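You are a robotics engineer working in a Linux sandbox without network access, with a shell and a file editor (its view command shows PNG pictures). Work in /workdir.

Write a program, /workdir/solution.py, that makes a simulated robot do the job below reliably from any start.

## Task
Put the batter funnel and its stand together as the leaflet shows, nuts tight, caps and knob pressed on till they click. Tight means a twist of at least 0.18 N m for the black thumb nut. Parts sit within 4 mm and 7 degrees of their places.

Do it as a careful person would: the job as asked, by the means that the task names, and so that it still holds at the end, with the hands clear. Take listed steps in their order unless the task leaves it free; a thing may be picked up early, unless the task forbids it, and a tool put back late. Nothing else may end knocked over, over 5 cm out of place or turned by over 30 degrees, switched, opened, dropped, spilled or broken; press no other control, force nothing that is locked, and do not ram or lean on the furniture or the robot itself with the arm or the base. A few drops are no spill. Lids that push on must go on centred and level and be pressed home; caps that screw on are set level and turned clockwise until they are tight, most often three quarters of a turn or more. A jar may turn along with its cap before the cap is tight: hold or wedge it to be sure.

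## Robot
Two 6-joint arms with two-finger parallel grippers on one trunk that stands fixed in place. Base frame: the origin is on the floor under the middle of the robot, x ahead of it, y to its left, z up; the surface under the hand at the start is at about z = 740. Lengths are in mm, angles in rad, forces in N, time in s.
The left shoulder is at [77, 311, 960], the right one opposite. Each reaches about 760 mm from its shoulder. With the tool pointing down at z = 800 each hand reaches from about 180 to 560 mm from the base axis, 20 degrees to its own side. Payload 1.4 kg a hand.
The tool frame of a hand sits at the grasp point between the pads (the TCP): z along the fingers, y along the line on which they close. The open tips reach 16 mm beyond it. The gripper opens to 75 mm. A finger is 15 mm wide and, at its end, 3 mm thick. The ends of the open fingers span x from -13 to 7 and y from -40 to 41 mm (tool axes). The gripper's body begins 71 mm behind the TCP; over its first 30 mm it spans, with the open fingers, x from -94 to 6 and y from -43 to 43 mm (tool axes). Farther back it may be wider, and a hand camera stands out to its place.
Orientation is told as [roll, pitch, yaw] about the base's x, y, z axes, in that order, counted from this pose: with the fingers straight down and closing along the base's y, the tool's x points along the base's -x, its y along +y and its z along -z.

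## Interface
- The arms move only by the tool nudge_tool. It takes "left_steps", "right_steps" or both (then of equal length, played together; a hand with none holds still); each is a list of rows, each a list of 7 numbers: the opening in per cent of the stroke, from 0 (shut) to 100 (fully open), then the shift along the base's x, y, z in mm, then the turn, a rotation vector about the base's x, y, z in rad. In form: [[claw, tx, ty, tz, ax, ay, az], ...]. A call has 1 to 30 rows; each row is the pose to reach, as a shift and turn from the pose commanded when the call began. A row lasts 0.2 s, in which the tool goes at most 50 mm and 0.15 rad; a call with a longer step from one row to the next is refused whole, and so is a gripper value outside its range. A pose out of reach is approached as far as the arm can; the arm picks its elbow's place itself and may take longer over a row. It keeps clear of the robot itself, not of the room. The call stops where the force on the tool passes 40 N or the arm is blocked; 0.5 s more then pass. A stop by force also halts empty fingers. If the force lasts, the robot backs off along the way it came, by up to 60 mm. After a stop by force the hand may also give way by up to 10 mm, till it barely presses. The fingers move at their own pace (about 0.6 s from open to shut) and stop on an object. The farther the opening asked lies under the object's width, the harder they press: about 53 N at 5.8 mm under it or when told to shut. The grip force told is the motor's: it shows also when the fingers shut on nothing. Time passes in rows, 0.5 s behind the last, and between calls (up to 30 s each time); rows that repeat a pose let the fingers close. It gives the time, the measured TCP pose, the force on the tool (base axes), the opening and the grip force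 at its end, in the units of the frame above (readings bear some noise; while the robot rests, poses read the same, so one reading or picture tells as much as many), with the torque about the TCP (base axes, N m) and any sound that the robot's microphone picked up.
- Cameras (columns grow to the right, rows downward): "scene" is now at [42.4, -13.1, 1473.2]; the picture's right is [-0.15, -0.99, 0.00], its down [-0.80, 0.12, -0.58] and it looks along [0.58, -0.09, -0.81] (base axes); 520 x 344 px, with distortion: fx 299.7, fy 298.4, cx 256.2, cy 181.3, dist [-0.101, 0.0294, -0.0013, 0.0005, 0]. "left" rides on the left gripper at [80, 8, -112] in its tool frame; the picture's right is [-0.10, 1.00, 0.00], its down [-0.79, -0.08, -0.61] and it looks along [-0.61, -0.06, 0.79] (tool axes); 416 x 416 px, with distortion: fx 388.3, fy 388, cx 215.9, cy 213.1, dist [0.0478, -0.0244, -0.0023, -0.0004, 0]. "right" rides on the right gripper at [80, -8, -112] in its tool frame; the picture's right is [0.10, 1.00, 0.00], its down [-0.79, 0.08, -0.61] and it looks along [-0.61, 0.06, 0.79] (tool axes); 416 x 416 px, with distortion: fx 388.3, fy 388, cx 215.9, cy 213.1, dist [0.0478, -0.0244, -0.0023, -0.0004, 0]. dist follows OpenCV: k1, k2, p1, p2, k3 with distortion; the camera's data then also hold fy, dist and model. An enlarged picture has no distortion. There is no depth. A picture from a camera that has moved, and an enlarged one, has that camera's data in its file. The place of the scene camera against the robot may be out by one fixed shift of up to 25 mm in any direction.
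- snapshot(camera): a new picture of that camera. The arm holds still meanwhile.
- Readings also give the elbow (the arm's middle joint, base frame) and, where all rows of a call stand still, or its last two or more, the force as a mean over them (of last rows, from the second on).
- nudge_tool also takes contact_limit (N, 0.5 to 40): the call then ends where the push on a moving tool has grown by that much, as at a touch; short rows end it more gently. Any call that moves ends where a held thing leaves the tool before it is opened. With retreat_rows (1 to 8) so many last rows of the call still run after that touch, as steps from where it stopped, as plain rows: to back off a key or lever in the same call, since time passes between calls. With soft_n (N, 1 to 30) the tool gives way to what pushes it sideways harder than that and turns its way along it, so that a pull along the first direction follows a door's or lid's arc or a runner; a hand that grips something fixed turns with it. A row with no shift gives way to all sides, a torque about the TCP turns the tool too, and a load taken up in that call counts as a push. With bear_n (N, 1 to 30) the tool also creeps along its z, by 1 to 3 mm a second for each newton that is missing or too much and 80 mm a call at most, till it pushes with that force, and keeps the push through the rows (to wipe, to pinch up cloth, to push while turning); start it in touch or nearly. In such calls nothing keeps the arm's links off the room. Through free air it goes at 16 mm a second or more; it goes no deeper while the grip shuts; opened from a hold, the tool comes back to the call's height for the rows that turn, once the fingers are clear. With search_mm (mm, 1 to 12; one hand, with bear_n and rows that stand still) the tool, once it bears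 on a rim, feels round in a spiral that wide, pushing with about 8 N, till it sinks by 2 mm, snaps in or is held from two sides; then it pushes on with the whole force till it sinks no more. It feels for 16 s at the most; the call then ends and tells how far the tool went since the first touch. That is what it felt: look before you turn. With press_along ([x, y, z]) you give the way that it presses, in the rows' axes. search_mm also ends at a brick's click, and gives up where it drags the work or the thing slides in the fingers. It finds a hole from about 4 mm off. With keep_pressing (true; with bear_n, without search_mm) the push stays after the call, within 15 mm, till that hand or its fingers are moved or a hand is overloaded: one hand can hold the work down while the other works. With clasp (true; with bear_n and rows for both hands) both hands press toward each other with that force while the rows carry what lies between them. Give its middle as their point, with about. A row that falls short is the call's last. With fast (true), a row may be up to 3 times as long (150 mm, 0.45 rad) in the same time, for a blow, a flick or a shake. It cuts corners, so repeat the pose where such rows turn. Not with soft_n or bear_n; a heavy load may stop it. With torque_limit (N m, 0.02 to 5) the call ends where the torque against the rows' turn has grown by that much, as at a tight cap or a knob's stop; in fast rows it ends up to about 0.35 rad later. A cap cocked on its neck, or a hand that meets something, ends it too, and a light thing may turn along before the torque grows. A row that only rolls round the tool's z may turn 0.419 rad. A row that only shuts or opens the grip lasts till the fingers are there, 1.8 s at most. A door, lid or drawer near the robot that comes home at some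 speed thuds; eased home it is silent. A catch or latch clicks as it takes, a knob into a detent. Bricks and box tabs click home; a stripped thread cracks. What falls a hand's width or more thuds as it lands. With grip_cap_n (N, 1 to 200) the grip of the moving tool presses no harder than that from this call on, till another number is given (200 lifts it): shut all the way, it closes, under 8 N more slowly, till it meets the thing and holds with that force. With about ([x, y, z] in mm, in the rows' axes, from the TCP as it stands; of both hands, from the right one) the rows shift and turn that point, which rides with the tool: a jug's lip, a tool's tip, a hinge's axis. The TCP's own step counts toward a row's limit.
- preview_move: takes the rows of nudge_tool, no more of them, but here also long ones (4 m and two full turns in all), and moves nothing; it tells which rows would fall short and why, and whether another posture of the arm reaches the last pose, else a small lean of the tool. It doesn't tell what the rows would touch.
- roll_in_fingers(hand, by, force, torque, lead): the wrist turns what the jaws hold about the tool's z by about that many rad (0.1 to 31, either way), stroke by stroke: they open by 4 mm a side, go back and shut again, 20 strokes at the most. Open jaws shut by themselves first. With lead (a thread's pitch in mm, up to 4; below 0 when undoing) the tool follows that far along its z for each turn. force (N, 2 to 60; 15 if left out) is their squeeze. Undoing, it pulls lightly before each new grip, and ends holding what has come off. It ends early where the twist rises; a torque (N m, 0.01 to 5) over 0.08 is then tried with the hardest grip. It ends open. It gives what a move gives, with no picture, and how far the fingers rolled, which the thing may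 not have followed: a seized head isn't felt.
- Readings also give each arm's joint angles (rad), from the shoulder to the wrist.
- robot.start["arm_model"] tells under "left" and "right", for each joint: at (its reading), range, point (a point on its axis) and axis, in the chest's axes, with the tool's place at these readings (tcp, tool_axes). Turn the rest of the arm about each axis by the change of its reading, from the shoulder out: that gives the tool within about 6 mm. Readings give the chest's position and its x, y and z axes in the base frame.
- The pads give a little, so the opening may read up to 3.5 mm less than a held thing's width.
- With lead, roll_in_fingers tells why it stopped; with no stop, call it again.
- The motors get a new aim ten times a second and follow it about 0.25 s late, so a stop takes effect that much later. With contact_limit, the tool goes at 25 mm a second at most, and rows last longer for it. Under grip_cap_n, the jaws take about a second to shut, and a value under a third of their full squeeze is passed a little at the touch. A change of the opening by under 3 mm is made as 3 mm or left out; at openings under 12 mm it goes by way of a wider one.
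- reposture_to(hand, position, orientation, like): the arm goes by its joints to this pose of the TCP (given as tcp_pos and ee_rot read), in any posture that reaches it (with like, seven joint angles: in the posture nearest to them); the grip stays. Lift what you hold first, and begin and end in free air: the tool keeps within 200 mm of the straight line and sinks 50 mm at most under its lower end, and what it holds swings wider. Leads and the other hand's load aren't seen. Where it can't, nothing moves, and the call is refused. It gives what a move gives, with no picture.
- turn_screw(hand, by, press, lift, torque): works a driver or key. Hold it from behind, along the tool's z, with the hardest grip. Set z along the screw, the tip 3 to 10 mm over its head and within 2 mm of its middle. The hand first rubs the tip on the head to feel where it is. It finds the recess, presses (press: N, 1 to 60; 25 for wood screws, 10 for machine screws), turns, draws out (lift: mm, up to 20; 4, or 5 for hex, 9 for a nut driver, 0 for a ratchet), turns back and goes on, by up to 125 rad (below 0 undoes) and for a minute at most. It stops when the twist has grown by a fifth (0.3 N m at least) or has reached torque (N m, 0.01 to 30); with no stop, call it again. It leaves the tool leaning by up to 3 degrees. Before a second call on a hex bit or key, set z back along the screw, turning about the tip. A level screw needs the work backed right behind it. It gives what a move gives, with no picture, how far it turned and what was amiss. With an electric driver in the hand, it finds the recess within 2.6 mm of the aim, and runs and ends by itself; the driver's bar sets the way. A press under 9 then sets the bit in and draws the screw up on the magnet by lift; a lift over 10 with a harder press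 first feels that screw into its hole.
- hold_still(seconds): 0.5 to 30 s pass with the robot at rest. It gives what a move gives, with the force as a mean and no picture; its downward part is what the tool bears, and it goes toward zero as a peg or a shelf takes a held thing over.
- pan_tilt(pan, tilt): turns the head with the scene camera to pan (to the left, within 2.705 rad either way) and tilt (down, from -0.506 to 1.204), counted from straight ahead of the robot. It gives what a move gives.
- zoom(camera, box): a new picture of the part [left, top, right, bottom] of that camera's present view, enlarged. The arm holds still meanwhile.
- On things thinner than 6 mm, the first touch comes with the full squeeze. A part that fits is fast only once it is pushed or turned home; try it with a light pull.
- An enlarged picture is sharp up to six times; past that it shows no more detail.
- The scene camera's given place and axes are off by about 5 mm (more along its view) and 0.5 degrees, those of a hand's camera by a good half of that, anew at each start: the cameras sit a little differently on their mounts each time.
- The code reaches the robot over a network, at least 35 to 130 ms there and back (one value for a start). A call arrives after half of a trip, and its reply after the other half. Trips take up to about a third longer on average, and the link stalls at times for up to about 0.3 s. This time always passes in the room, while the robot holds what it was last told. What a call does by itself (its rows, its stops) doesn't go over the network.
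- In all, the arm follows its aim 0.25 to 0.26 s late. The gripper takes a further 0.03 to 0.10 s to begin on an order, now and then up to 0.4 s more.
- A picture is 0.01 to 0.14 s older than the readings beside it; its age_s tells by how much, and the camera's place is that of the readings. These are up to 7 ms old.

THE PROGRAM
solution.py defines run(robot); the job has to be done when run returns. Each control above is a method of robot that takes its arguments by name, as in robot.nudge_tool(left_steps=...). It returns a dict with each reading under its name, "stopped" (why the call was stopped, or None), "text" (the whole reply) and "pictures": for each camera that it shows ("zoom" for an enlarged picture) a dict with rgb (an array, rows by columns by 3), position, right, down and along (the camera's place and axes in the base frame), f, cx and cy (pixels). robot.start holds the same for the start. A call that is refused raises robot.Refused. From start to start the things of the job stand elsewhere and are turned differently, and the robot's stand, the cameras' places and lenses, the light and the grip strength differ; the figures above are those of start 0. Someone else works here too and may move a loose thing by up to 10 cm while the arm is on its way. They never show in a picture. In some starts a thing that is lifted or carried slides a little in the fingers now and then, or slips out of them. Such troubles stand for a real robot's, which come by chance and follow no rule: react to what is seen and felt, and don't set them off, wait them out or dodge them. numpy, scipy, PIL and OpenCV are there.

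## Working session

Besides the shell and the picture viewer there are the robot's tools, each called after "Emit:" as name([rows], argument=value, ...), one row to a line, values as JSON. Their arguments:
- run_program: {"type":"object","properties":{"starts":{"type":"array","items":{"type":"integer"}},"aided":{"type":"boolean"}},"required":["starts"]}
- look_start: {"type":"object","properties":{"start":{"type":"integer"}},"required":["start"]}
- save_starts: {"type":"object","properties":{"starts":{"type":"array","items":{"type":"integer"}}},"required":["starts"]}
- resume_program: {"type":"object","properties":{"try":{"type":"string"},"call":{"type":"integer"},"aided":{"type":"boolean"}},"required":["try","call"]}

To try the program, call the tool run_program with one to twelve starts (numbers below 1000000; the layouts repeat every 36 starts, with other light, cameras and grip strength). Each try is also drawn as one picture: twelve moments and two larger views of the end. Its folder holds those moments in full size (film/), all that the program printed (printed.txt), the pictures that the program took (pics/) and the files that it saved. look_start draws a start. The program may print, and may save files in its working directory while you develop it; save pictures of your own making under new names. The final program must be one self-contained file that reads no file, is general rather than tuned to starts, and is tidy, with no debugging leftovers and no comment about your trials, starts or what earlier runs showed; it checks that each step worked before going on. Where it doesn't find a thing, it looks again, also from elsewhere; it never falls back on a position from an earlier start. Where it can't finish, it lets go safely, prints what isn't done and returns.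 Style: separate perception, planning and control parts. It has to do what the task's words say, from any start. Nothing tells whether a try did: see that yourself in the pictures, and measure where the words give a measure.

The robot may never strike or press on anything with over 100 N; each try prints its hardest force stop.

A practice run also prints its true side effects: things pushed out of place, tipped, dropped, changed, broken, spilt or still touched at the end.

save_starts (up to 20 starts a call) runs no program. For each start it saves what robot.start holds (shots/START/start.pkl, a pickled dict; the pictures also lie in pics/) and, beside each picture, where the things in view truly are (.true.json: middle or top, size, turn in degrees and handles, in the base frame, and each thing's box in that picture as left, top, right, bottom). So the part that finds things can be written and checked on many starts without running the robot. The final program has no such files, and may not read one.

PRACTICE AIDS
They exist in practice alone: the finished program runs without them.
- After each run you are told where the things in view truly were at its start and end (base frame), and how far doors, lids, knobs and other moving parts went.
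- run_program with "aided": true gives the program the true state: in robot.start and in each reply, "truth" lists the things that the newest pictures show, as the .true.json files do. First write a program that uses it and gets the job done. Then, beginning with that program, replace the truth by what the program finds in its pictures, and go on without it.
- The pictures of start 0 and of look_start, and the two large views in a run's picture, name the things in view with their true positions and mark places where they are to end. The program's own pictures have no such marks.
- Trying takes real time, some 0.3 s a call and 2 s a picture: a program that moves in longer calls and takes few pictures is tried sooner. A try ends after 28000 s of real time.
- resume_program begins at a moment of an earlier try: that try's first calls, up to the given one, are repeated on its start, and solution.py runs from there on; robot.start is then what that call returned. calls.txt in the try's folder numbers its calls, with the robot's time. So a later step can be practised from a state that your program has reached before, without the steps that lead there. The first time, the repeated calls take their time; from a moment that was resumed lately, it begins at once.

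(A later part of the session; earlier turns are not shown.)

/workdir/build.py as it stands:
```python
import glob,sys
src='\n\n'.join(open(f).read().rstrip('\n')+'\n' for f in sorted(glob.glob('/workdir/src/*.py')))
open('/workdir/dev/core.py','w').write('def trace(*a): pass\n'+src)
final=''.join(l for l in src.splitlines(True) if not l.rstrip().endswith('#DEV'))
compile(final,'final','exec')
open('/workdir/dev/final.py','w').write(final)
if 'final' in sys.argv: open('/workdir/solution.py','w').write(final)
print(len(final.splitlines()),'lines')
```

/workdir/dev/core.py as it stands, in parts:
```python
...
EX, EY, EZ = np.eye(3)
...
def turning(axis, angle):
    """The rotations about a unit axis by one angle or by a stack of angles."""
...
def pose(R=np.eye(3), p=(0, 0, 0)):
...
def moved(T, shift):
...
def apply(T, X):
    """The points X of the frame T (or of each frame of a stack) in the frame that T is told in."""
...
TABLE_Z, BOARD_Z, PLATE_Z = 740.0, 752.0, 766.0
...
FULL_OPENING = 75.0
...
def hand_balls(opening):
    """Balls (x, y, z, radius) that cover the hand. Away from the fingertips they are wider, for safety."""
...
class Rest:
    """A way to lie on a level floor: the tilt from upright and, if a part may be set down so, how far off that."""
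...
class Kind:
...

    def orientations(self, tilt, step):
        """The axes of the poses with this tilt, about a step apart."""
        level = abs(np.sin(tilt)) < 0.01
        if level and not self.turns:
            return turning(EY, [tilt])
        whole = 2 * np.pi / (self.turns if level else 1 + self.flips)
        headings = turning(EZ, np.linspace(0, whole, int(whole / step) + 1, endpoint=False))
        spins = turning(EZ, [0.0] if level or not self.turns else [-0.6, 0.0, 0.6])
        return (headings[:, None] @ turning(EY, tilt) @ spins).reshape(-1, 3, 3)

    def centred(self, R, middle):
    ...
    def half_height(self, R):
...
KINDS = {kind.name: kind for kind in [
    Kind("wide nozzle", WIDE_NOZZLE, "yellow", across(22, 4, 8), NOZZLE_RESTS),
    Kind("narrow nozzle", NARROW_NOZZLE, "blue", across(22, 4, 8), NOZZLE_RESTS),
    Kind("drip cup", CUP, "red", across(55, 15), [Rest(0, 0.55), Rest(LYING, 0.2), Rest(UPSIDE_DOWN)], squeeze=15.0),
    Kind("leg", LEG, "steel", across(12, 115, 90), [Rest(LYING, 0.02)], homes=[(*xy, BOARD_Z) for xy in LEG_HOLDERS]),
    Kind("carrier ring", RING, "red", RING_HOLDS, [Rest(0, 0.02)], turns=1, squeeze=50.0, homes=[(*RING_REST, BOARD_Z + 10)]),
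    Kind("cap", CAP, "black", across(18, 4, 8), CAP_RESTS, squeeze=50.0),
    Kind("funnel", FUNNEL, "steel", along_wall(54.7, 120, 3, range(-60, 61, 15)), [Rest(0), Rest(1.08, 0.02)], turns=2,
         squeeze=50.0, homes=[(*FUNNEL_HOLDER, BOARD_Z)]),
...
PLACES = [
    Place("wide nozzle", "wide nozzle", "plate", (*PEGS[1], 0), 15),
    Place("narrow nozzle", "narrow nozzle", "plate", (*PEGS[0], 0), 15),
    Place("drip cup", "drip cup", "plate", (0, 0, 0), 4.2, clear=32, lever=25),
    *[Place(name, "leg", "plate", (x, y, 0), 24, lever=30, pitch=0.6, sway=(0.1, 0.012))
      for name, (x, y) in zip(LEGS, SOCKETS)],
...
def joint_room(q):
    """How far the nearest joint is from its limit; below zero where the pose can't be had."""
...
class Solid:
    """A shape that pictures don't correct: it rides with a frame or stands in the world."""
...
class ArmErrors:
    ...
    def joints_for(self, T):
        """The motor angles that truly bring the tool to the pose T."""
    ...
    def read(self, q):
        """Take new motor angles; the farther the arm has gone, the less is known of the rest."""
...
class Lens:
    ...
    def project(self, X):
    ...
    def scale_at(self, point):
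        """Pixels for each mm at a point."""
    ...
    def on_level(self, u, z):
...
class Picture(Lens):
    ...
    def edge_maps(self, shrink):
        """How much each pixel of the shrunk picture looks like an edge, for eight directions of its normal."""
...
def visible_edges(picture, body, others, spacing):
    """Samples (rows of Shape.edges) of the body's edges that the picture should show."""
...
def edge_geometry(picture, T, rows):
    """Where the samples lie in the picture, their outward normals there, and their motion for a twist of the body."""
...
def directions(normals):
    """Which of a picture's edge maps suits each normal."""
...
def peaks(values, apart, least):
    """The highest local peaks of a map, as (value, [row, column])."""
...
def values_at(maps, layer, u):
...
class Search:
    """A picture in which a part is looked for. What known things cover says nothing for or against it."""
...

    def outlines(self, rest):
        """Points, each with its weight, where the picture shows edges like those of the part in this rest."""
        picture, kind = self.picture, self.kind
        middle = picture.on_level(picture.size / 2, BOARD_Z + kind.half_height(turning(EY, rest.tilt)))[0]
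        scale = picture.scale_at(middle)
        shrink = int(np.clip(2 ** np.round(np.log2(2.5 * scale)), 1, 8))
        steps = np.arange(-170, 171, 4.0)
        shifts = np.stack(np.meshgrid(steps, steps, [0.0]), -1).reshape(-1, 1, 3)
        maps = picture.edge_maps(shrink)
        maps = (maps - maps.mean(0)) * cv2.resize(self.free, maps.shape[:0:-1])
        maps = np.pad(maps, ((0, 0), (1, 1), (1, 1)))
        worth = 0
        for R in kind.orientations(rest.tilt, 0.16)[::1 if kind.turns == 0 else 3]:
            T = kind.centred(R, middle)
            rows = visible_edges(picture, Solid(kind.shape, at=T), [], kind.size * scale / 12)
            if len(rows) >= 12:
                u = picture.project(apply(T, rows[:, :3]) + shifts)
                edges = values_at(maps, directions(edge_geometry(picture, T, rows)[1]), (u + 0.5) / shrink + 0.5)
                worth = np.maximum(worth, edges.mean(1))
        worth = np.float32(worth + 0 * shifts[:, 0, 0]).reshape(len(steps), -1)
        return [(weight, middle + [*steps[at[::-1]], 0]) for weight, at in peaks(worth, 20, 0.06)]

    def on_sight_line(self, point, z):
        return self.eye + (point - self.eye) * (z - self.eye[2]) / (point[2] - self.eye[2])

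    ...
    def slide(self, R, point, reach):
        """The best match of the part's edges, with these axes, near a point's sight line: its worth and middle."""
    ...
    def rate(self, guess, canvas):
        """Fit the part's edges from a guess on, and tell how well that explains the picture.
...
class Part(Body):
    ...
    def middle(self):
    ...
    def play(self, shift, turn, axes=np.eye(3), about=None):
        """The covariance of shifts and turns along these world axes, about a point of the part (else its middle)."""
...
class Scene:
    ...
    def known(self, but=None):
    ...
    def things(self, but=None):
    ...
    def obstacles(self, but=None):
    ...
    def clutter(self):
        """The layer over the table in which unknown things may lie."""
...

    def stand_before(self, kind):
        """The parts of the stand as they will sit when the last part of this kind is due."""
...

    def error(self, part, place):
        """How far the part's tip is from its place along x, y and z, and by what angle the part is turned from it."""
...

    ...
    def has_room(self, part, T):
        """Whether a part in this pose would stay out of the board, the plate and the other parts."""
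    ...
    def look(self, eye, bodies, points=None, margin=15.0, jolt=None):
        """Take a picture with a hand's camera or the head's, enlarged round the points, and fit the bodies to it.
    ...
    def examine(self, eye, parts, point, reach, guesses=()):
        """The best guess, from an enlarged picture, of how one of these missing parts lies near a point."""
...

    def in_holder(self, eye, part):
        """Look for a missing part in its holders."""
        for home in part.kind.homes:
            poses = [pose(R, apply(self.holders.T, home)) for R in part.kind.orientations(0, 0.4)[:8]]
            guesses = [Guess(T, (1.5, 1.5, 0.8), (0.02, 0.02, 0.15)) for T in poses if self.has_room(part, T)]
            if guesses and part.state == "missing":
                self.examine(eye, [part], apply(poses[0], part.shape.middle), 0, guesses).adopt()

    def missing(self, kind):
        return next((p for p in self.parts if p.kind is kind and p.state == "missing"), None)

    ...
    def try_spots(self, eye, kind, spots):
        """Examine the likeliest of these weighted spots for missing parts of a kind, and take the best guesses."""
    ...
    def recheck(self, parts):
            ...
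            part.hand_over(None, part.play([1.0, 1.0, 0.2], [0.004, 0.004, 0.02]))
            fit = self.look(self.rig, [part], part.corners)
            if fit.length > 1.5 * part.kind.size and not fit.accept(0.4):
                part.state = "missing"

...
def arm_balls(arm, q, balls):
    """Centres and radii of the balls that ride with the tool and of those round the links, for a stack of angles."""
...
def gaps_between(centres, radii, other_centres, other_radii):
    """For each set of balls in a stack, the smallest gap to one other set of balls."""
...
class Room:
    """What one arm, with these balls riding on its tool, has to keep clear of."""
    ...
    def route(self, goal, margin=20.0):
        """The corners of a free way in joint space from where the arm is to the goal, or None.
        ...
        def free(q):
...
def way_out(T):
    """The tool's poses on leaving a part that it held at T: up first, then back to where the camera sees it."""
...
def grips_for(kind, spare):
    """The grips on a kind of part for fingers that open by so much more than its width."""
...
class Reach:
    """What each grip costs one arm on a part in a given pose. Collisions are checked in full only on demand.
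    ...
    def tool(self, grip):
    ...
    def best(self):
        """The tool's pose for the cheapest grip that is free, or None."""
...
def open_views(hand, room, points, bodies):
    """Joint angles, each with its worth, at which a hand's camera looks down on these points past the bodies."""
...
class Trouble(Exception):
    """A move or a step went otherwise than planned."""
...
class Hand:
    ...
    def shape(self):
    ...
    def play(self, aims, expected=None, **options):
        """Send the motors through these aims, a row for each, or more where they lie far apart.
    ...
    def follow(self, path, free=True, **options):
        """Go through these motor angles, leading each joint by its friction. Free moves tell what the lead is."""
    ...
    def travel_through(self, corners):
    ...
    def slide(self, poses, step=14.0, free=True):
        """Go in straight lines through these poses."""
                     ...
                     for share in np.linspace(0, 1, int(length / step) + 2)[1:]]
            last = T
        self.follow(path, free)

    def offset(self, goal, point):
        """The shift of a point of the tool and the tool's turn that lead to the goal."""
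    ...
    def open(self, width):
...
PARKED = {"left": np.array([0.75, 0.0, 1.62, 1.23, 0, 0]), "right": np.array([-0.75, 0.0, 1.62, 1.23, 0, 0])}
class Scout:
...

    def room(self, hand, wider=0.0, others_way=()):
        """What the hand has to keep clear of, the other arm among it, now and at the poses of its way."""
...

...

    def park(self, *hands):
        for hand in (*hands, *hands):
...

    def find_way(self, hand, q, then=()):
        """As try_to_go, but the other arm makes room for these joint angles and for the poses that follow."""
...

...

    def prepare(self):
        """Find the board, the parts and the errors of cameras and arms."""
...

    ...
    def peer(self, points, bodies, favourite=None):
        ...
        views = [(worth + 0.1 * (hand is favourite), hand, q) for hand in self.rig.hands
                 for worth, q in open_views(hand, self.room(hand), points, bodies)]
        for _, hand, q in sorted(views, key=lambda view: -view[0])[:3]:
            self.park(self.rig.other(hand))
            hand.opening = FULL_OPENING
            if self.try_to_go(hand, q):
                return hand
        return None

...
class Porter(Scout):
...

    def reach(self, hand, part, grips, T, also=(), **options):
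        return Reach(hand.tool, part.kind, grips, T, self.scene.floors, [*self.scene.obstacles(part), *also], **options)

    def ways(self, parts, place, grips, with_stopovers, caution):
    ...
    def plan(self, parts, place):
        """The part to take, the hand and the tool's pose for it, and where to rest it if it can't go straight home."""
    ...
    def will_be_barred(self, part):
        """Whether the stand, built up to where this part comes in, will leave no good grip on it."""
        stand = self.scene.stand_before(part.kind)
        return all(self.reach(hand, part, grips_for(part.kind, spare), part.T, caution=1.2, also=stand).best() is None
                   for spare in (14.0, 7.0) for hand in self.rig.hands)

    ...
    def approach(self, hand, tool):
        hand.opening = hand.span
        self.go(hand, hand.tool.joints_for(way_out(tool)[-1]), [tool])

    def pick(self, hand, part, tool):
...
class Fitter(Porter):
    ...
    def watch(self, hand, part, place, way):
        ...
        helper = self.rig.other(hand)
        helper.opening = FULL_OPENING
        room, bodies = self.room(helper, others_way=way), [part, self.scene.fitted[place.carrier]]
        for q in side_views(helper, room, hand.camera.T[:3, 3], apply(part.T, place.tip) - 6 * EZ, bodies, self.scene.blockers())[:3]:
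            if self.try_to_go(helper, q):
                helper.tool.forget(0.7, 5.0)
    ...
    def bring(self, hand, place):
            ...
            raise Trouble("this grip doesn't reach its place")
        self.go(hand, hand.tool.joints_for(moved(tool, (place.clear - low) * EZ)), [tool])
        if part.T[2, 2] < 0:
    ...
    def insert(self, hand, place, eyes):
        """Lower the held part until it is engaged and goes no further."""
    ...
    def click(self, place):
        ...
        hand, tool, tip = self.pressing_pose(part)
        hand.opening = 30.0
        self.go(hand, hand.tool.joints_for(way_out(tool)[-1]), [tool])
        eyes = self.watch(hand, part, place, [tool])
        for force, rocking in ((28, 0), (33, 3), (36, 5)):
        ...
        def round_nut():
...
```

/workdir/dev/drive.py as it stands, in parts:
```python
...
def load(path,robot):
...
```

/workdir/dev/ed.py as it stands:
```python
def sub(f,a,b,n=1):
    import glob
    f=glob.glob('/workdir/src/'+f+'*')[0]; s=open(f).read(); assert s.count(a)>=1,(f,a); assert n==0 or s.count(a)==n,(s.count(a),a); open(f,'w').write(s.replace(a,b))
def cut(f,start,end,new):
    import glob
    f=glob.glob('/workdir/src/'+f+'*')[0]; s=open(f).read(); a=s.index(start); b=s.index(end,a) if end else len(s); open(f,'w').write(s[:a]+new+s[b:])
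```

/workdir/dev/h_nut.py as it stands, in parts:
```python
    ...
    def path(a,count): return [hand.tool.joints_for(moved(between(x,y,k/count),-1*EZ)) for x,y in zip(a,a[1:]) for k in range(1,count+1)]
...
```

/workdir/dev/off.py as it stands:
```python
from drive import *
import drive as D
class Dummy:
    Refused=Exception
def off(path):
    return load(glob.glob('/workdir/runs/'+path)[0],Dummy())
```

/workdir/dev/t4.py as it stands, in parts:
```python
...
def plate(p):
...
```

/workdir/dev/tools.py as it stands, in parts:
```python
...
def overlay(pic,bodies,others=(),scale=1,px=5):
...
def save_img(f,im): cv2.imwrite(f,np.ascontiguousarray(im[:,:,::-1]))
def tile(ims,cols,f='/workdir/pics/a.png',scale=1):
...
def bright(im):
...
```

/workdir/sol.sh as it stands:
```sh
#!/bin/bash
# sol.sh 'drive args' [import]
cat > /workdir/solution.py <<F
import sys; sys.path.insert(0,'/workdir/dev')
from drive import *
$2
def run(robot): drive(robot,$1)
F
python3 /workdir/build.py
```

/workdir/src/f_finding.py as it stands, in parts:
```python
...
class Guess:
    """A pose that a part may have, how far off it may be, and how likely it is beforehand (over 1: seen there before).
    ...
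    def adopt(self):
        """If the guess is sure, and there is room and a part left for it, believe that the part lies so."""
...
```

```bash
cd /workdir && python3 - <<'E'
import sys; sys.path.insert(0,'dev')
from ed import *
cut('j_','    def room(self, hand','    def park(','''    def room(self, hand, wider=0.0, others_way=(), opened=False):
        """What the hand has to keep clear of, the other arm among it, now and at the poses of its way."""
        other = self.rig.other(hand)
        q = np.array([other.tool.q, *(other.tool.joints_for(T) for T in others_way)])
        centres, radii = arm_balls(other.tool, q[joint_room(q) > -0.5], other.balls())
        balls = hand_balls(round(FULL_OPENING)) if opened else hand.balls()
        return Room(hand.tool, balls + [0, 0, 0, wider], [*self.scene.obstacles(), self.scene.clutter()],
                    (np.vstack(centres), np.tile(radii, len(centres))))

    def try_to_go(self, hand, q, wider=0.0, opening=None):
        """Go to these joint angles if there is a free way. Fingers that are to open further do so only there."""
        corners = self.room(hand, wider).route(q)
        if corners is None:
            return False
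        opening = hand.opening if opening is None else opening
        hand.opening = min(hand.opening, opening)
        hand.travel_through(corners)
        if opening > hand.opening:
            hand.open(opening)
        return True

''')
cut('j_','    def find_way(','    def prepare(','''    def find_way(self, hand, q, then=(), opening=None):
        """As try_to_go, but the other arm makes room for these joint angles and for the poses that follow."""
        if not joint_room(q) > 0:
            return False
        room, ahead = self.room(hand), np.nan_to_num([q, *(hand.tool.joints_for(T) for T in then)])
        apart = gaps_between(*arm_balls(hand.tool, ahead, room.balls), *room.other).min() > 35
        if apart and self.try_to_go(hand, q, opening=opening):
            return True
        self.park(self.rig.other(hand))
        return self.try_to_go(hand, q, opening=opening)

    def go(self, hand, T, then=(), opening=None):
        if not self.find_way(hand, hand.tool.joints_for(T), then, opening):
            raise Trouble(f"the {hand.side} arm has no free way")

''')
sub('j_','open_views(hand, self.room(hand), points, bodies)','open_views(hand, self.room(hand, opened=True), points, bodies)')
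sub('j_','''            hand.opening = FULL_OPENING
            if self.try_to_go(hand, q):
                return hand
''','''            if self.try_to_go(hand, q, opening=FULL_OPENING):
                return hand
''')
sub('j_','''        hand.opening = hand.span
        self.go(hand, hand.tool.joints_for(way_out(tool)[-1]), [tool])
''','''        self.go(hand, way_out(tool)[-1], [tool], hand.span)
''')
sub('j_','''        helper.opening = FULL_OPENING
        room, bodies = self.room(helper, others_way=way), [part, self.scene.fitted[place.carrier]]
''','''        room, bodies = self.room(helper, others_way=way, opened=True), [part, self.scene.fitted[place.carrier]]
''')
sub('j_','if self.try_to_go(helper, q):','if self.try_to_go(helper, q, opening=FULL_OPENING):')
sub('j_','self.go(hand, hand.tool.joints_for(moved(tool, (place.clear - low) * EZ)), [tool])','self.go(hand, moved(tool, (place.clear - low) * EZ), [tool])')
sub('j_','''        hand.opening = 30.0
        self.go(hand, hand.tool.joints_for(way_out(tool)[-1]), [tool])
''','''        self.go(hand, way_out(tool)[-1], [tool], 30.0)
''')
sub('j_','''        hand.opening = hand.span
        self.go(hand, hand.tool.joints_for(way_out(round_nut()[0])[2]), round_nut())
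''','''        self.go(hand, way_out(round_nut()[0])[2], round_nut(), hand.span)
''')
sub('j_','''    def reach(self, hand, part, grips, T, also=(), **options):
        return Reach(hand.tool, part.kind, grips, T, self.scene.floors, [*self.scene.obstacles(part), *also], **options)
''','''    def reach(self, hand, part, grips, T, bodies=None, **options):
        return Reach(hand.tool, part.kind, grips, T, self.scene.floors, bodies or self.scene.obstacles(part), **options)
''')
sub('j_','''        stand = self.scene.stand_before(part.kind)
        return all(self.reach(hand, part, grips_for(part.kind, spare), part.T, caution=1.2, also=stand).best() is None
''','''        bodies = self.scene.obstacles_to_come(part)
        return all(self.reach(hand, part, grips_for(part.kind, spare), part.T, bodies, caution=1.2).best() is None
''')
cut('g_','    def stand_before(','    def error(','''    def obstacles_to_come(self, part):
        """What will stand about when the last part of this one's kind is due: the stand so far, and the parts left."""
        poses, due = {"plate": self.plate.T}, max(k for k, place in enumerate(PLACES) if place.kind == part.kind.name)
        for place in PLACES[:due]:
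            poses[place.name] = poses[place.carrier] @ pose(p=place.at)
        later = [KINDS[place.kind] for place in PLACES[due:]]
        return [*self.floors, self.plate, *self.furniture, *(p for p in self.known(part) if p.kind in later),
                *(Solid(KINDS[place.kind].shape, at=poses[place.name]) for place in PLACES[:due])]

''')
cut('g_','    def in_holder(','    def missing(','''    def in_holder(self, eye, part):
        """Look for a missing part in its holders, first upright and then leaning."""
        for lean, home in itertools.product((0.02, 0.06), part.kind.homes):
            poses = [pose(R, apply(self.holders.T, home)) for R in part.kind.orientations(0, 0.4)[:8]]
            guesses = [Guess(T, (75 * lean, 75 * lean, 0.8), (lean, lean, 0.15)) for T in poses if self.has_room(part, T)]
            if guesses and part.state == "missing":
                self.examine(eye, [part], apply(poses[0], part.shape.middle), 0, guesses).adopt()

''')
sub('g_','''            fit = self.look(self.rig, [part], part.corners)
''','''            fit = self.look(self.rig, [part], part.corners, jolt=part.play([3, 3, 0.2], 0.04) if part.kind.large else None)
''')
sub('i_','''            last = T
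        self.follow(path, free)
''','''            last = T
        if path:
            self.follow(path, free)
''')
E
grep -n "self.go(\|\.opening = " src/*.py; python3 build.py; sed -n 22,75p src/f_finding.py; grep -n "def freeze" -A12 dev/tools.py
```

```text
src/i_control.py:48:        self.opening = self.span = FULL_OPENING
src/i_control.py:234:        self.opening = min(width, FULL_OPENING)
src/i_control.py:238:        self.opening = 0.0
src/j_job.py:30:        hand.opening = min(hand.opening, opening)
src/j_job.py:226:        self.go(hand, way_out(tool)[-1], [tool], hand.span)
src/j_job.py:382:        self.go(hand, moved(tool, (place.clear - low) * EZ), [tool])
src/j_job.py:435:        self.go(hand, way_out(tool)[-1], [tool], 30.0)
src/j_job.py:445:            hand.opening = 30.0
src/j_job.py:487:        self.go(hand, way_out(round_nut()[0])[2], round_nut(), hand.span)
2969 lines
        cast = np.median(tints[np.abs(tints - cast).max(1) <= max(within, np.abs(tints - cast).max(1).min())], axis=0)
    return cast


def ripple(picture, scale):
    """The contrast of patches of stripes as fine as a spring's coils."""
    grey = np.log(cv2.GaussianBlur(picture.rgb.astype(np.float32).mean(2), (0, 0), max(0.25 * scale, 0.5)) + 6)
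    small, large = (cv2.getStructuringElement(cv2.MORPH_ELLIPSE, (int(mm * scale) | 1,) * 2) for mm in (3.6, 6))
    contrast = cv2.morphologyEx(grey, cv2.MORPH_CLOSE, small) - cv2.morphologyEx(grey, cv2.MORPH_OPEN, small)
    return cv2.morphologyEx(cv2.GaussianBlur(contrast, (0, 0), 0.7 * scale), cv2.MORPH_OPEN, large)


def colour_map(picture, cast, colour):
    """How much each pixel looks like a part of this colour, from -1 to 1."""
    if colour == "coiled":
        contrast = ripple(picture, picture.scale_at(picture.on_level(picture.size / 2, BOARD_Z)[0]))
        return np.clip((contrast - np.median(contrast) - 0.12) / 0.08, -1, 1)
    rgb = cv2.GaussianBlur(picture.rgb, (0, 0), 0.8)
    red, blue = np.moveaxis(chroma(rgb) - cast, -1, 0)
    shade = np.log(rgb.max(2) + 6.0)
    shade = np.percentile(shade, 80) - shade
    likeness = {"red": (red - 0.48) / 0.15,
                "blue": (blue - red - 0.45) / 0.2,
                "yellow": (-blue - 0.78) / 0.15,
                "brass": (-blue - 0.52) / 0.15,
                "black": np.minimum((shade - 0.5 + 1.5 * np.minimum(blue + 0.1, 0)) / 0.2, (0.35 - np.maximum(red, blue)) / 0.1),
                "steel": (0.25 - np.hypot(red, blue)) / 0.1}[colour]
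    return np.clip(likeness, -1, 1).astype(np.float32)


def find_board(picture):
    """The pose of the board's middle that best explains the wood colour in a picture, or None."""
    cell = 5.0
    x, y = np.meshgrid(np.arange(50, 950, cell), np.arange(-900, 900, cell), indexing="ij")
    u = picture.project(np.stack([x, y, np.full_like(x, BOARD_Z)], -1)).astype(np.float32)
    tint = chroma(cv2.GaussianBlur(picture.rgb, (0, 0), 1.0)) @ np.float32([1, -1])
    wood = cv2.remap(np.float32(tint - np.median(tint) > 0.35), u, None, cv2.INTER_LINEAR)
    cells = np.stack(np.meshgrid(np.arange(-260, 261, cell), np.arange(-500, 501, cell), indexing="ij"), -1)
    best = (0.45, None)
    for yaw in np.radians(np.arange(-12, 13, 2)):
        local = cells @ turning(EZ, yaw)[:2, :2]
        plate = (local > PLATE.low[:2]).all(-1) & (local < PLATE.high[:2]).all(-1)
        template = np.float32((np.abs(local) < BOARD_HALF).all(-1) & ~plate)
        _, score, _, (column, row) = cv2.minMaxLoc(cv2.matchTemplate(wood, template, cv2.TM_CCOEFF_NORMED))
        if score > best[0]:
            best = (score, pose(turning(EZ, yaw), [x[row, column] + 260, y[row, column] + 500, 0]))
    return best[1]


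def peaks(values, apart, least):
    """The highest local peaks of a map, as (value, [row, column])."""
    at = np.argwhere((values == cv2.dilate(values, np.ones((int(apart) | 1,) * 2))) & (values > least))
    return sorted(zip(values[tuple(at.T)], at), key=lambda peak: -peak[0])[:8]

20:def freeze(pic):
21-    return dict(rgb=pic.rgb,f=pic.f[0],fy=pic.f[1],cx=pic.centre[0],cy=pic.centre[1],dist=pic.dist,T=pic.camera.T)
22-def thaw(d): return Picture(d,Fixed(d['T'].copy()))
23-def bright(im):
24-    return np.clip((im/np.percentile(im,99))**0.65*245,0,255).astype(np.uint8)
```

```bash
cd /workdir && ./sol.sh "tries=8" && cd dev && cat > t43.py <<'E'
from t15 import *
for ck in ('044_start12/ck/*_p.pkl','044_start51/ck/*_p.pkl','044_start36/ck/*_p.pkl','044_start43/ck/*_p.pkl'):
    job=off(ck); print(ck,[(p.kind.name,p.middle.round().tolist()) for p in job.scene.known() if not p.kind.large and job.will_be_barred(p)])
E
timeout 500 python3 t43.py; rm -f log.txt
```

```text
2969 lines
044_start12/ck/*_p.pkl []
044_start51/ck/*_p.pkl [('cap', [-52.0, -288.0, 761.0]), ('spring', [-189.0, -90.0, 747.0])]
044_start36/ck/*_p.pkl []
044_start43/ck/*_p.pkl []
```

```bash
cd /workdir && python3 - <<'E'
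import json,glob
for n in range(1022,1048):
    for f in glob.glob(f'runs/044_start12/pics/{n}_*.json'):
        d=json.load(open(f)); print(f[-15:],d['position'],d['f'],d['cx'],d['cy'])
E
sed -n 1,95p src/e_matching.py
```

```text
/1024_zoom.json [276.6, -62.7, 866.8] 1449.4 213.0 427.3
/1032_zoom.json [281.2, -61.1, 889.5] 1172.4 207.5 355.2
/1035_zoom.json [314.8, -8.4, 1035.0] 822.5 204.5 351.3
/1036_zoom.json [445.7, 246.4, 1004.0] 1457.0 145.8 404.3
/1038_zoom.json [315.1, -15.0, 1031.1] 880.2 200.9 349.3
/1039_zoom.json [445.7, 246.3, 1004.0] 1525.1 156.5 425.2
/1045_zoom.json [315.9, -12.8, 1018.2] 984.2 210.1 337.4
/1046_zoom.json [446.0, 246.0, 1004.2] 1825.3 151.0 514.9
# ======================================================================================
# Perception: fitting the edges of known shapes to a picture
# ======================================================================================


class Lens:
    """How a camera, in the place where it is believed to be, maps the world to pixels."""

    def __init__(self, data, camera):
        self.camera, self.T = camera, camera.T
        self.size = np.array(np.shape(data["rgb"])[1::-1])
        self.f = np.array([data["f"], data.get("fy", data["f"])])
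        self.centre = np.array([data["cx"], data["cy"]])
        self.dist = np.array(data.get("dist", np.zeros(5)), float)

    def depth(self, X):
        return (np.asarray(X, float) - self.T[:3, 3]) @ self.T[:3, 2]

    def project(self, X):
        P = (np.asarray(X, float) - self.T[:3, 3]) @ self.T[:3, :3]
        x, y = np.moveaxis(P[..., :2] / np.maximum(P[..., 2:], 1.0), -1, 0)
        if self.dist.any():
            k1, k2, p1, p2, k3 = self.dist
            r = np.minimum(x * x + y * y, 2.0)
            gain = 1 + r * (k1 + r * (k2 + r * k3))
            x, y = (x * gain + 2 * p1 * x * y + p2 * (r + 2 * x * x), y * gain + p1 * (r + 2 * y * y) + 2 * p2 * x * y)
        return np.stack([x, y], -1) * self.f + self.centre

    def inside(self, X, border=3):
        u = self.project(X)
        return (self.depth(X) > 20) & (u > border).all(-1) & (u < self.size - 1 - border).all(-1)

    def rays(self, u):
        lens = np.array([[self.f[0], 0, self.centre[0]], [0, self.f[1], self.centre[1]], [0, 0, 1]])
        flat = cv2.undistortPoints(np.asarray(u, float).reshape(-1, 1, 2), lens, self.dist)[:, 0]
        return unit(np.c_[flat, np.ones(len(flat))] @ self.T[:3, :3].T)

    def scale_at(self, point):
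        """Pixels for each mm at a point."""
        return self.f[0] / max(self.depth(point), 50)

    def on_level(self, u, z):
        rays = self.rays(u)
        return self.T[:3, 3] + rays * ((z - self.T[2, 3]) / rays[:, 2])[:, None]


class Picture(Lens):
    def __init__(self, data, camera):
        super().__init__(data, camera)
        self.rgb = np.asarray(data["rgb"])
        self.tones = (np.sqrt(self.rgb / np.float32(np.percentile(self.rgb, 98) + 20)) * 200).astype(np.float32)
        self.smooth = cv2.GaussianBlur(self.tones, (0, 0), 0.8)
        self._maps = {}

    def edge_maps(self, shrink):
        """How much each pixel of the shrunk picture looks like an edge, for eight directions of its normal."""
        if shrink not in self._maps:
            small = cv2.resize(self.smooth, None, fx=1 / shrink, fy=1 / shrink, interpolation=cv2.INTER_AREA)
            gx, gy = cv2.Sobel(small, cv2.CV_32F, 1, 0) / 8, cv2.Sobel(small, cv2.CV_32F, 0, 1) / 8
            xx, xy, yy = (gx * gx).sum(2), (gx * gy).sum(2), (gy * gy).sum(2)
            maps = []
            for a in np.arange(8, dtype=np.float32) * np.float32(np.pi / 8):
                across = np.maximum(np.cos(a) ** 2 * xx + np.sin(2 * a) * xy + np.sin(a) ** 2 * yy, 0)
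                edge = np.maximum(np.sqrt(across) - 1.5 * np.sqrt(np.maximum(xx + yy - across, 0)), 0)
                maps.append(cv2.GaussianBlur(edge / (edge + 6), (0, 0), 0.9))
            self._maps[shrink] = np.array(maps)
        return self._maps[shrink]

    def nearest_edges(self, u, normals, reach):
        """The offset of the likeliest edge along each normal, and a weight that is zero where there is none."""
        offsets = np.arange(-reach - 1.5, reach + 1.6, 0.5)
        profile = 0
        for aside in (-1.3, 0.0, 1.3):
            line = (u + aside * normals[:, ::-1] * [-1, 1])[:, None] + offsets[:, None] * normals[:, None]
            profile = profile + cv2.remap(self.smooth, line.astype(np.float32), None, cv2.INTER_CUBIC,
                                          borderMode=cv2.BORDER_REPLICATE) / 3
        slope = np.linalg.norm(profile[:, 4:] - profile[:, :-4], axis=2) / 2
        before, here, after = slope[:, :-2], slope[:, 1:-1], slope[:, 2:]
        offsets = offsets[3:-3]
        strength = np.where((here >= before) & (here > after) & (here > 1.5), here / (here + 6), 0)
        pick = np.arange(len(u)), (strength * np.exp(-0.5 * (offsets / (0.6 * reach)) ** 2)).argmax(1)
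        fine = 0.25 * (before - after)[pick] / np.minimum((before - 2 * here + after)[pick], -1e-6)
        return offsets[pick[1]] + np.clip(fine, -0.5, 0.5), strength[pick]

    def steps_across(self, u, normals, width):
        """How much the tones step across edges of this width (pixels), beyond the smooth shading round them."""
        line = u[:, None] + width * np.array([-1.5, -0.5, 0.5, 1.5])[:, None] * normals[:, None]
        tones = cv2.remap(cv2.GaussianBlur(self.tones, (0, 0), max(width / 4, 0.8)), np.float32(line), None, cv2.INTER_LINEAR,
                          borderMode=cv2.BORDER_REPLICATE)
        return np.linalg.norm([0.5, -1.5, 1.5, -0.5] @ tones, axis=1)


def unhidden(X, eye, bodies):
    """Which of the world points X are hidden from the eye by none of the bodies."""
    seen = np.ones(len(X), bool)
```

```bash
cd /workdir && python3 - <<'E'
import json,glob,cv2,numpy as np
fs=sorted(glob.glob('runs/044_start12/pics/*.json'),key=lambda f:int(f.split('/')[-1].split('_')[0]))
print(len(fs),fs[-1])
fs=fs[-45:]
M=np.zeros((5*130,9*166,3),np.uint8)
for k,f in enumerate(fs):
    im=cv2.imread(f[:-4]+'png'); im=cv2.resize(im,(166,130),interpolation=cv2.INTER_AREA); cv2.putText(im,f.split('/')[-1][:-10],(2,14),0,.5,(0,0,255),1); M[k//9*130:k//9*130+130,k%9*166:k%9*166+166]=im
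cv2.imwrite('pics/a.png',M)
E
```

```text
807 runs/044_start12/pics/1283_right.json
```

View /workdir/pics/a.png

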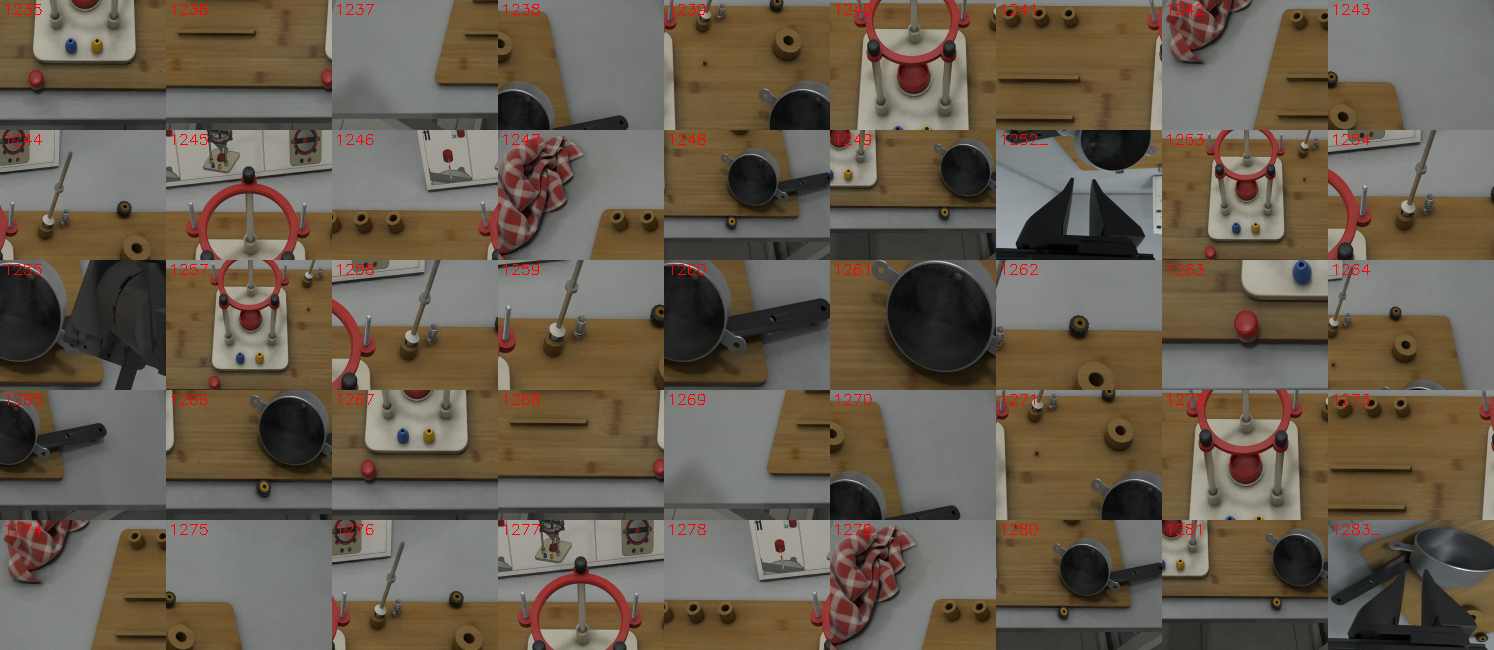

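```bash
cd /workdir/dev; ls ../runs/044_start12/ck | tail -4; cat > t44.py <<'E'
from t15 import *
import json
np.set_printoptions(precision=2,suppress=True)
def getpic(job,n,cam):
    f=glob.glob(f'/workdir/runs/044_start12/pics/{n}_*.json')[0]; d=json.load(open(f)); d['rgb']=cv2.imread(f[:-4]+'png')[...,::-1].copy(); return Picture(d,cam)
if __name__=='__main__':
    job=off(sorted(glob.glob('/workdir/runs/044_start12/ck/*_t.pkl'))[-1].split('runs/')[1]); sc=job.scene; part=sc.missing(KINDS['funnel'])
    for h in job.rig.hands: h.tool.q=PARKED[h.side]
    pic=getpic(job,1280,job.rig.head); S=Search(sc,job.rig,pic,part); kind=part.kind
    for rest in kind.rests: print(rest.tilt,[(round(float(w),2),p.round()) for w,p in S.outlines(rest)])
    true=apply(job.rig.base.T,[413,-307,789.]); print(true)
    res=[]
    for tilt in (0.8,0.95,1.08,1.25,1.4,1.57):
        for R in [turning(EZ,h)@turning(EY,tilt)@turning(EZ,s) for h in np.arange(2,4.4,.15) for s in (-.9,-.6,-.3,0,.3,.6,.9)]:
            w,m=S.slide(R,true,30); res.append((w,tilt,R,m))
    res.sort(key=lambda r:-r[0]); out=[]
    for w,tilt,R,m in res[:8]:
        g=S.rate(Guess(kind.centred(R,m),(5,5,4),(.05,.05,.08)),None)
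        print(round(w,3),tilt,R[:,2],m,g.merit,getattr(g,'notes',None),g.fitted is not None and np.degrees(np.arccos(g.fitted[2,2])))
        if g.fitted is not None: out.append(g)
    g=max(out,key=lambda g:g.merit); pic.rgb=bright(pic.rgb); save_img('/workdir/pics/a.png',cv2.resize(overlay(pic,[Solid(kind.shape,at=g.fitted)],[],px=5),None,fx=2,fy=2)); print(g.fitted, apply(g.fitted,kind.shape.middle))
E
timeout 550 python3 t44.py; rm -f log.txt
```

```text
1130_t.pkl
1161_t.pkl
1192_t.pkl
1223_t.pkl
0 [(0.17, array([-146., -277.,  815.])), (0.08, array([-170., -165.,  815.])), (0.07, array([-274., -273.,  815.]))]
1.08 [(0.36, array([-233., -280.,  789.])), (0.24, array([ -13., -348.,  789.])), (0.2, array([ -85., -228.,  789.])), (0.18, array([-141., -340.,  789.])), (0.16, array([-237., -452.,  789.])), (0.09, array([  35., -212.,  789.]))]
[ -70.77 -326.13  791.99]
0.484 1.08 [-0.68  0.56  0.47] [ -76.23 -329.48  788.71] 0.8935728 (np.float32(0.8935728), np.float32(0.875), np.float64(0.9552215346548519)) 61.40299553093911
0.46 1.08 [-0.68  0.56  0.47] [ -78.66 -324.31  792.99] 0.7995453 (np.float32(0.7995453), np.float32(0.52207404), np.float64(0.9532354290883529)) 61.5671434909529
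0.458 0.95 [-0.63  0.52  0.58] [ -86.6  -319.24  794.24] 0.8944656 (np.float32(0.8944656), np.float32(0.7916667), np.float64(0.9558361553363502)) 61.37467382116598
0.457 1.08 [-0.76  0.45  0.47] [ -72.53 -320.59  788.71] 0.8908755 (np.float32(0.8908755), np.float32(0.8333333), np.float64(0.9526594411479163)) 61.42022546894059
0.455 0.95 [-0.54  0.61  0.58] [ -93.71 -324.25  794.11] 0.50306535 (np.float32(0.50306535), np.float32(0.25), np.float64(0.9453415526885052)) 59.21267610759222
0.449 1.08 [-0.59  0.66  0.47] [ -83.53 -331.29  788.71] 0.87436223 (np.float32(0.87436223), np.float32(0.875), np.float64(0.9583688080119037)) 61.34302634372222
0.446 1.08 [-0.68  0.56  0.47] [ -76.23 -329.48  788.71] 0.7762558 (np.float32(0.7762558), np.float32(0.65170556), np.float64(0.9513075024530825)) 61.61805032644283
0.446 0.95 [-0.54  0.61  0.58] [ -93.75 -324.21  794.19] 0.64886415 (np.float32(0.64886415), np.float32(0.2), np.float64(0.9529201032100713)) 60.85378245574287
[[  -0.39   -0.59   -0.71  -31.3 ]
 [   0.28   -0.8     0.52 -356.69]
 [  -0.88    0.      0.48  763.26]
 [   0.      0.      0.      1.  ]] [ -75.71 -323.79  793.43]
```

View /workdir/pics/a.png

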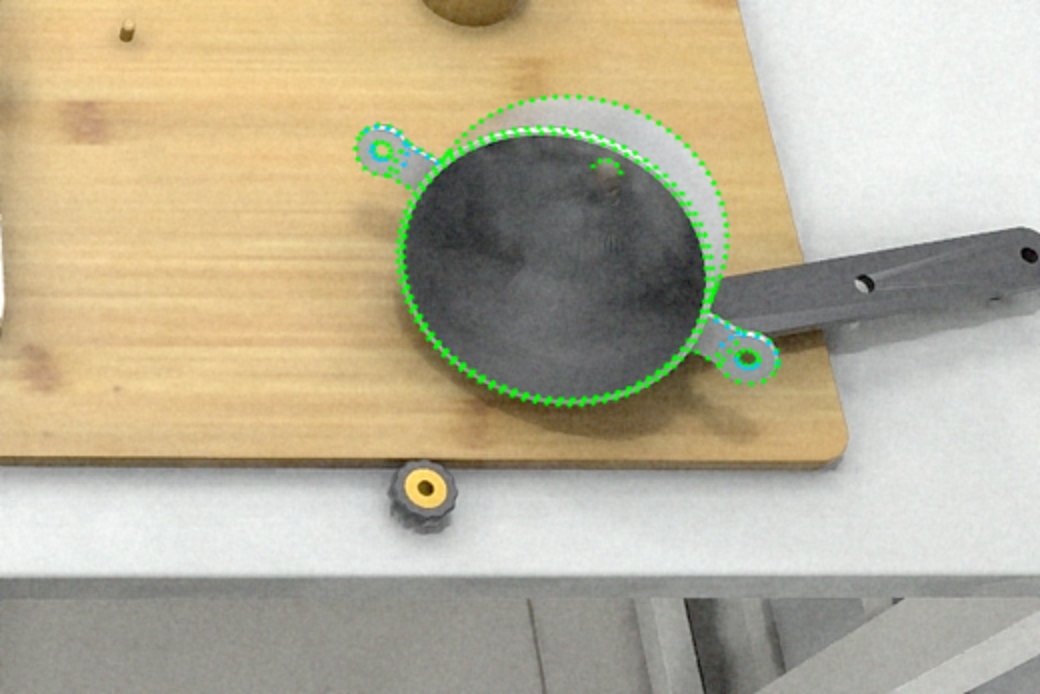

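```bash
cd /workdir/dev; cat > t45.py <<'E'
from t44 import *
job=off('044_start12/ck/1223_t.pkl'); sc=job.scene; part=sc.missing(KINDS['funnel'])
for h in job.rig.hands: h.tool.q=PARKED[h.side]
picture=getpic(job,1280,job.rig.head); self=S=Search(sc,job.rig,picture,part); kind=part.kind; rest=kind.rests[1]
middle = picture.on_level(picture.size / 2, BOARD_Z + kind.half_height(turning(EY, rest.tilt)))[0]
scale = picture.scale_at(middle); shrink = int(np.clip(2 ** np.round(np.log2(2.5 * scale)), 1, 8)); print(middle,scale,shrink)
steps = np.arange(-170, 171, 4.0)
shifts = np.stack(np.meshgrid(steps, steps, [0.0]), -1).reshape(-1, 1, 3)
maps = picture.edge_maps(shrink)
maps = (maps - maps.mean(0)) * cv2.resize(self.free, maps.shape[:0:-1]); maps = np.pad(maps, ((0, 0), (1, 1), (1, 1)))
for R in kind.orientations(rest.tilt, 0.16)[1::3]:
    T = kind.centred(R, middle)
    rows = visible_edges(picture, Solid(kind.shape, at=T), [], kind.size * scale / 12)
    u = picture.project(apply(T, rows[:, :3]) + shifts)
    e = values_at(maps, directions(edge_geometry(picture, T, rows)[1]), (u + 0.5) / shrink + 0.5).mean(1)
    print(R[:,2],len(rows),e.max().round(2),(middle+shifts[e.argmax(),0]).round())
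save_img('/workdir/pics/a.png',np.uint8(picture.rgb*(.3+.7*S.free[...,None])*1.5))
E
timeout 550 python3 t45.py | sed -n '1p;8,30p'; rm -f log.txt
```

```text
[-135.04 -289.6   788.71] 1.3019988886669396 4
[0.52 0.71 0.47] 101 0.07 [-157. -244.  789.]
[0.4  0.79 0.47] 110 0.05 [-129. -324.  789.]
[0.27 0.84 0.47] 112 0.05 [-153. -316.  789.]
[0.14 0.87 0.47] 123 0.08 [-109. -336.  789.]
[0.   0.88 0.47] 125 0.1 [-101. -340.  789.]
[-0.14  0.87  0.47] 136 0.1 [-105. -336.  789.]
[-0.27  0.84  0.47] 130 0.13 [-101. -340.  789.]
[-0.4   0.79  0.47] 133 0.13 [ -93. -340.  789.]
[-0.52  0.71  0.47] 126 0.19 [ -85. -336.  789.]
[-0.62  0.62  0.47] 129 0.19 [ -77. -332.  789.]
[-0.71  0.52  0.47] 129 0.23 [ -73. -328.  789.]
[-0.79  0.4   0.47] 126 0.18 [ -69. -320.  789.]
[-0.84  0.27  0.47] 132 0.15 [ -65. -312.  789.]
[-0.87  0.14  0.47] 132 0.13 [ -61. -300.  789.]
[-0.88  0.    0.47] 136 0.12 [ -69. -300.  789.]
[-0.87 -0.14  0.47] 125 0.11 [ -77. -292.  789.]
[-0.84 -0.27  0.47] 124 0.08 [ -81. -284.  789.]
[-0.79 -0.4   0.47] 114 0.08 [ -81. -276.  789.]
[-0.71 -0.52  0.47] 112 0.06 [-213. -148.  789.]
[-0.62 -0.62  0.47] 103 0.07 [  -9. -276.  789.]
[-0.52 -0.71  0.47] 104 0.06 [ -17. -380.  789.]
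[-0.4  -0.79  0.47] 102 0.07 [-237. -324.  789.]
[-0.27 -0.84  0.47] 100 0.08 [  -9. -352.  789.]
```

```bash
cd /workdir && python3 - <<'E'
import sys; sys.path.insert(0,'dev')
from ed import *
sub('b_','[Rest(0), Rest(1.08, 0.02)], turns=2,','[Rest(1.08, 0.02)], turns=2,')
sub('f_','''        for R in kind.orientations(rest.tilt, 0.16)[::1 if kind.turns == 0 else 3]:
''','''        for R in kind.orientations(rest.tilt, 0.16, spins=[0.0]):
''')
sub('b_','''    def orientations(self, tilt, step):
        """The axes of the poses with this tilt, about a step apart."""''','''    def orientations(self, tilt, step, spins=(-0.6, 0.0, 0.6)):
        """The axes of the poses with this tilt, about a step apart, and rolled by the spins where that shows."""''')
sub('b_','''        spins = turning(EZ, [0.0] if level or not self.turns else [-0.6, 0.0, 0.6])
        return (headings[:, None] @ turning(EY, tilt) @ spins).reshape(-1, 3, 3)''','''        rolled = turning(EZ, [0.0] if level or not self.turns else spins)
        return (headings[:, None] @ turning(EY, tilt) @ rolled).reshape(-1, 3, 3)''')
E
python3 build.py; cd dev; cat > t45.py <<'E'
from t44 import *
job=off('044_start12/ck/1223_t.pkl'); sc=job.scene; part=sc.missing(KINDS['funnel']); STATE['job']=job
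for h in job.rig.hands: h.tool.q=PARKED[h.side]
for p in sc.known():
    if p.state=='loose': print(p.kind.name,p.middle.round())
spots=[]
for n in range(1265,1280):
    s=Search(sc,job.rig,getpic(job,n,job.rig.head),part).outlines(part.kind.rests[0]); spots+=s
print([(round(float(w),2),p.round()) for w,p in sorted(spots,key=lambda s:-s[0])[:6]])
job.rig.picture=lambda box=None: getpic(job,1280,job.rig.head)
sc.try_spots(job.rig,part.kind,spots); print(part.state,part.middle)
why(job,part)
t=time.time(); p=job.plan([part],PLACES[10]); print(time.time()-t, p and (p[1].side,p[3]))
print(open('log.txt').read())
E
timeout 550 python3 t45.py; rm -rf log.txt looks
```

```text
2969 lines
valve rod [ 153. -172.  757.]
spring [ 131. -194.  764.]
bridge [-104. -411.  759.]
thumb nut [ -95. -289.  759.]
thumb nut [ 151. -306.  759.]
knob [-153.   85.  763.]
[(0.36, array([-232., -195.,  789.])), (0.36, array([-232., -263.,  789.])), (0.36, array([-228.,  200.,  789.])), (0.36, array([-228.,  260.,  789.])), (0.35, array([-232.,  -37.,  789.])), (0.34, array([-232.,   39.,  789.]))]
missing [-218.24 -259.88  776.7 ]
funnel [-218.24 -259.88  776.7 ] base [ 265.62 -240.35  774.59] tilt 62.0
  left down 1096 joints 66 floors 44 all 28 pitches [50, 60]
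  right down 1096 joints 159 floors 143 all 105 pitches [30, 40, 50, 60]
0.08976387977600098 ('left', [])
[1223 1410s] ident 589 head funnel no [-229.75 -197.16  778.22] [nel 56 e0.43 c0.33 g0.91 m0.4118] [nel 65 e0.34 c0.22 g0.74 m0.3263]
[1223 1410s] ident 590 head funnel no [-223.52 -285.83  772.23] [nel 65 e0.56 c0.00 g0.82 m0.5356] [nel 64 e0.38 c0.00 g0.51 m0.3655]
[1223 1410s] ident 591 head - no
[1223 1410s] ident 592 head - no
[1223 1410s] plan funnel left 7.48 35.0 14.0 1.0 True [-218.24 -259.88  776.7 ] 62.0
```

```bash
cd /workdir && python3 - <<'E'
import sys; sys.path.insert(0,'dev')
from ed import *
cut('f_','    def outlines(self','    def on_sight_line','''    def unexplained_edges(self, shrink, scale):
        """The picture's edge maps without the edges of known things."""
        picture, clear = self.picture, self.free.copy()
        for body in (self.scene.table, self.scene.board, self.scene.plate):
            for u in picture.project(apply(body.T, visible_edges(picture, body, [], 4)[:, :3])):
                cv2.circle(clear, np.int32(u), int(4 * scale), 0, -1)
        maps = picture.edge_maps(shrink)
        return (maps - maps.mean(0)) * cv2.resize(clear, maps.shape[:0:-1], interpolation=cv2.INTER_AREA)

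    def outlines(self, rest):
        """Points, each with its weight, where the picture shows edges like those of the part in this rest."""
        picture, kind = self.picture, self.kind
        middle = picture.on_level(picture.size / 2, BOARD_Z + kind.half_height(turning(EY, rest.tilt)))[0]
        scale = picture.scale_at(middle)
        shrink = int(np.clip(2 ** np.round(np.log2(2.5 * scale)), 1, 8))
        steps = np.arange(-170, 171, 4.0)
        shifts = np.stack(np.meshgrid(steps, steps, [0.0]), -1).reshape(-1, 1, 3)
        maps, worth = np.pad(self.unexplained_edges(shrink, scale), ((0, 0), (1, 1), (1, 1))), np.zeros(len(shifts))
        for R in kind.orientations(rest.tilt, 0.16, spins=[0.0]):
            T = kind.centred(R, middle)
            rows = visible_edges(picture, Solid(kind.shape, at=T), [], kind.size * scale / 12)
            if len(rows) >= 12:
                u, ways = picture.project(apply(T, rows[:, :3]) + shifts), directions(edge_geometry(picture, T, rows)[1])
                edges = values_at(maps, ways, (u + 0.5) / shrink + 0.5)
                worth = np.maximum(worth, np.average(edges, 1, np.bincount(ways)[ways] ** -0.5))
        found = peaks(np.float32(worth).reshape(len(steps), -1), 20, 0.06)
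        return [(weight, middle + [*steps[at[::-1]], 0]) for weight, at in found]

''')
E
python3 build.py; cd dev; timeout 550 python3 t45.py | tail -12; rm -rf log.txt looks
```

```text
2975 lines
thumb nut [ 151. -306.  759.]
knob [-153.   85.  763.]
[(0.22, array([ -72., -327.,  789.])), (0.21, array([-236., -215.,  789.])), (0.2, array([-236.,  -49.,  789.])), (0.2, array([-232.,  232.,  789.])), (0.19, array([-236.,   39.,  789.])), (0.13, array([-244., -376.,  789.]))]
loose [ -74.85 -324.63  791.68]
funnel [ -74.85 -324.63  791.68] base [ 408.93 -305.49  788.71] tilt 61.0
  left down 1128 joints 593 floors 426 all 303 pitches [-20, -10, 0, 10, 20, 30, 40, 50, 60]
  right down 1128 joints 319 floors 280 all 201 pitches [-20, -10, 0, 10, 20, 30, 40, 50, 60]
0.07116198539733887 ('left', [])
[1223 1410s] ident 589 head funnel OK [ -74.86 -324.63  791.69] [nel 61 e0.89 c0.83 g0.96 m0.858]
[1223 1410s] ident 590 head funnel OK [-226.55 -229.65  775.96] [nel 66 e0.71 c0.26 g0.87 m0.6794]
[1223 1410s] plan funnel left 7.1 92.0 14.0 1.0 True [ -74.85 -324.63  791.68] 61.0
```

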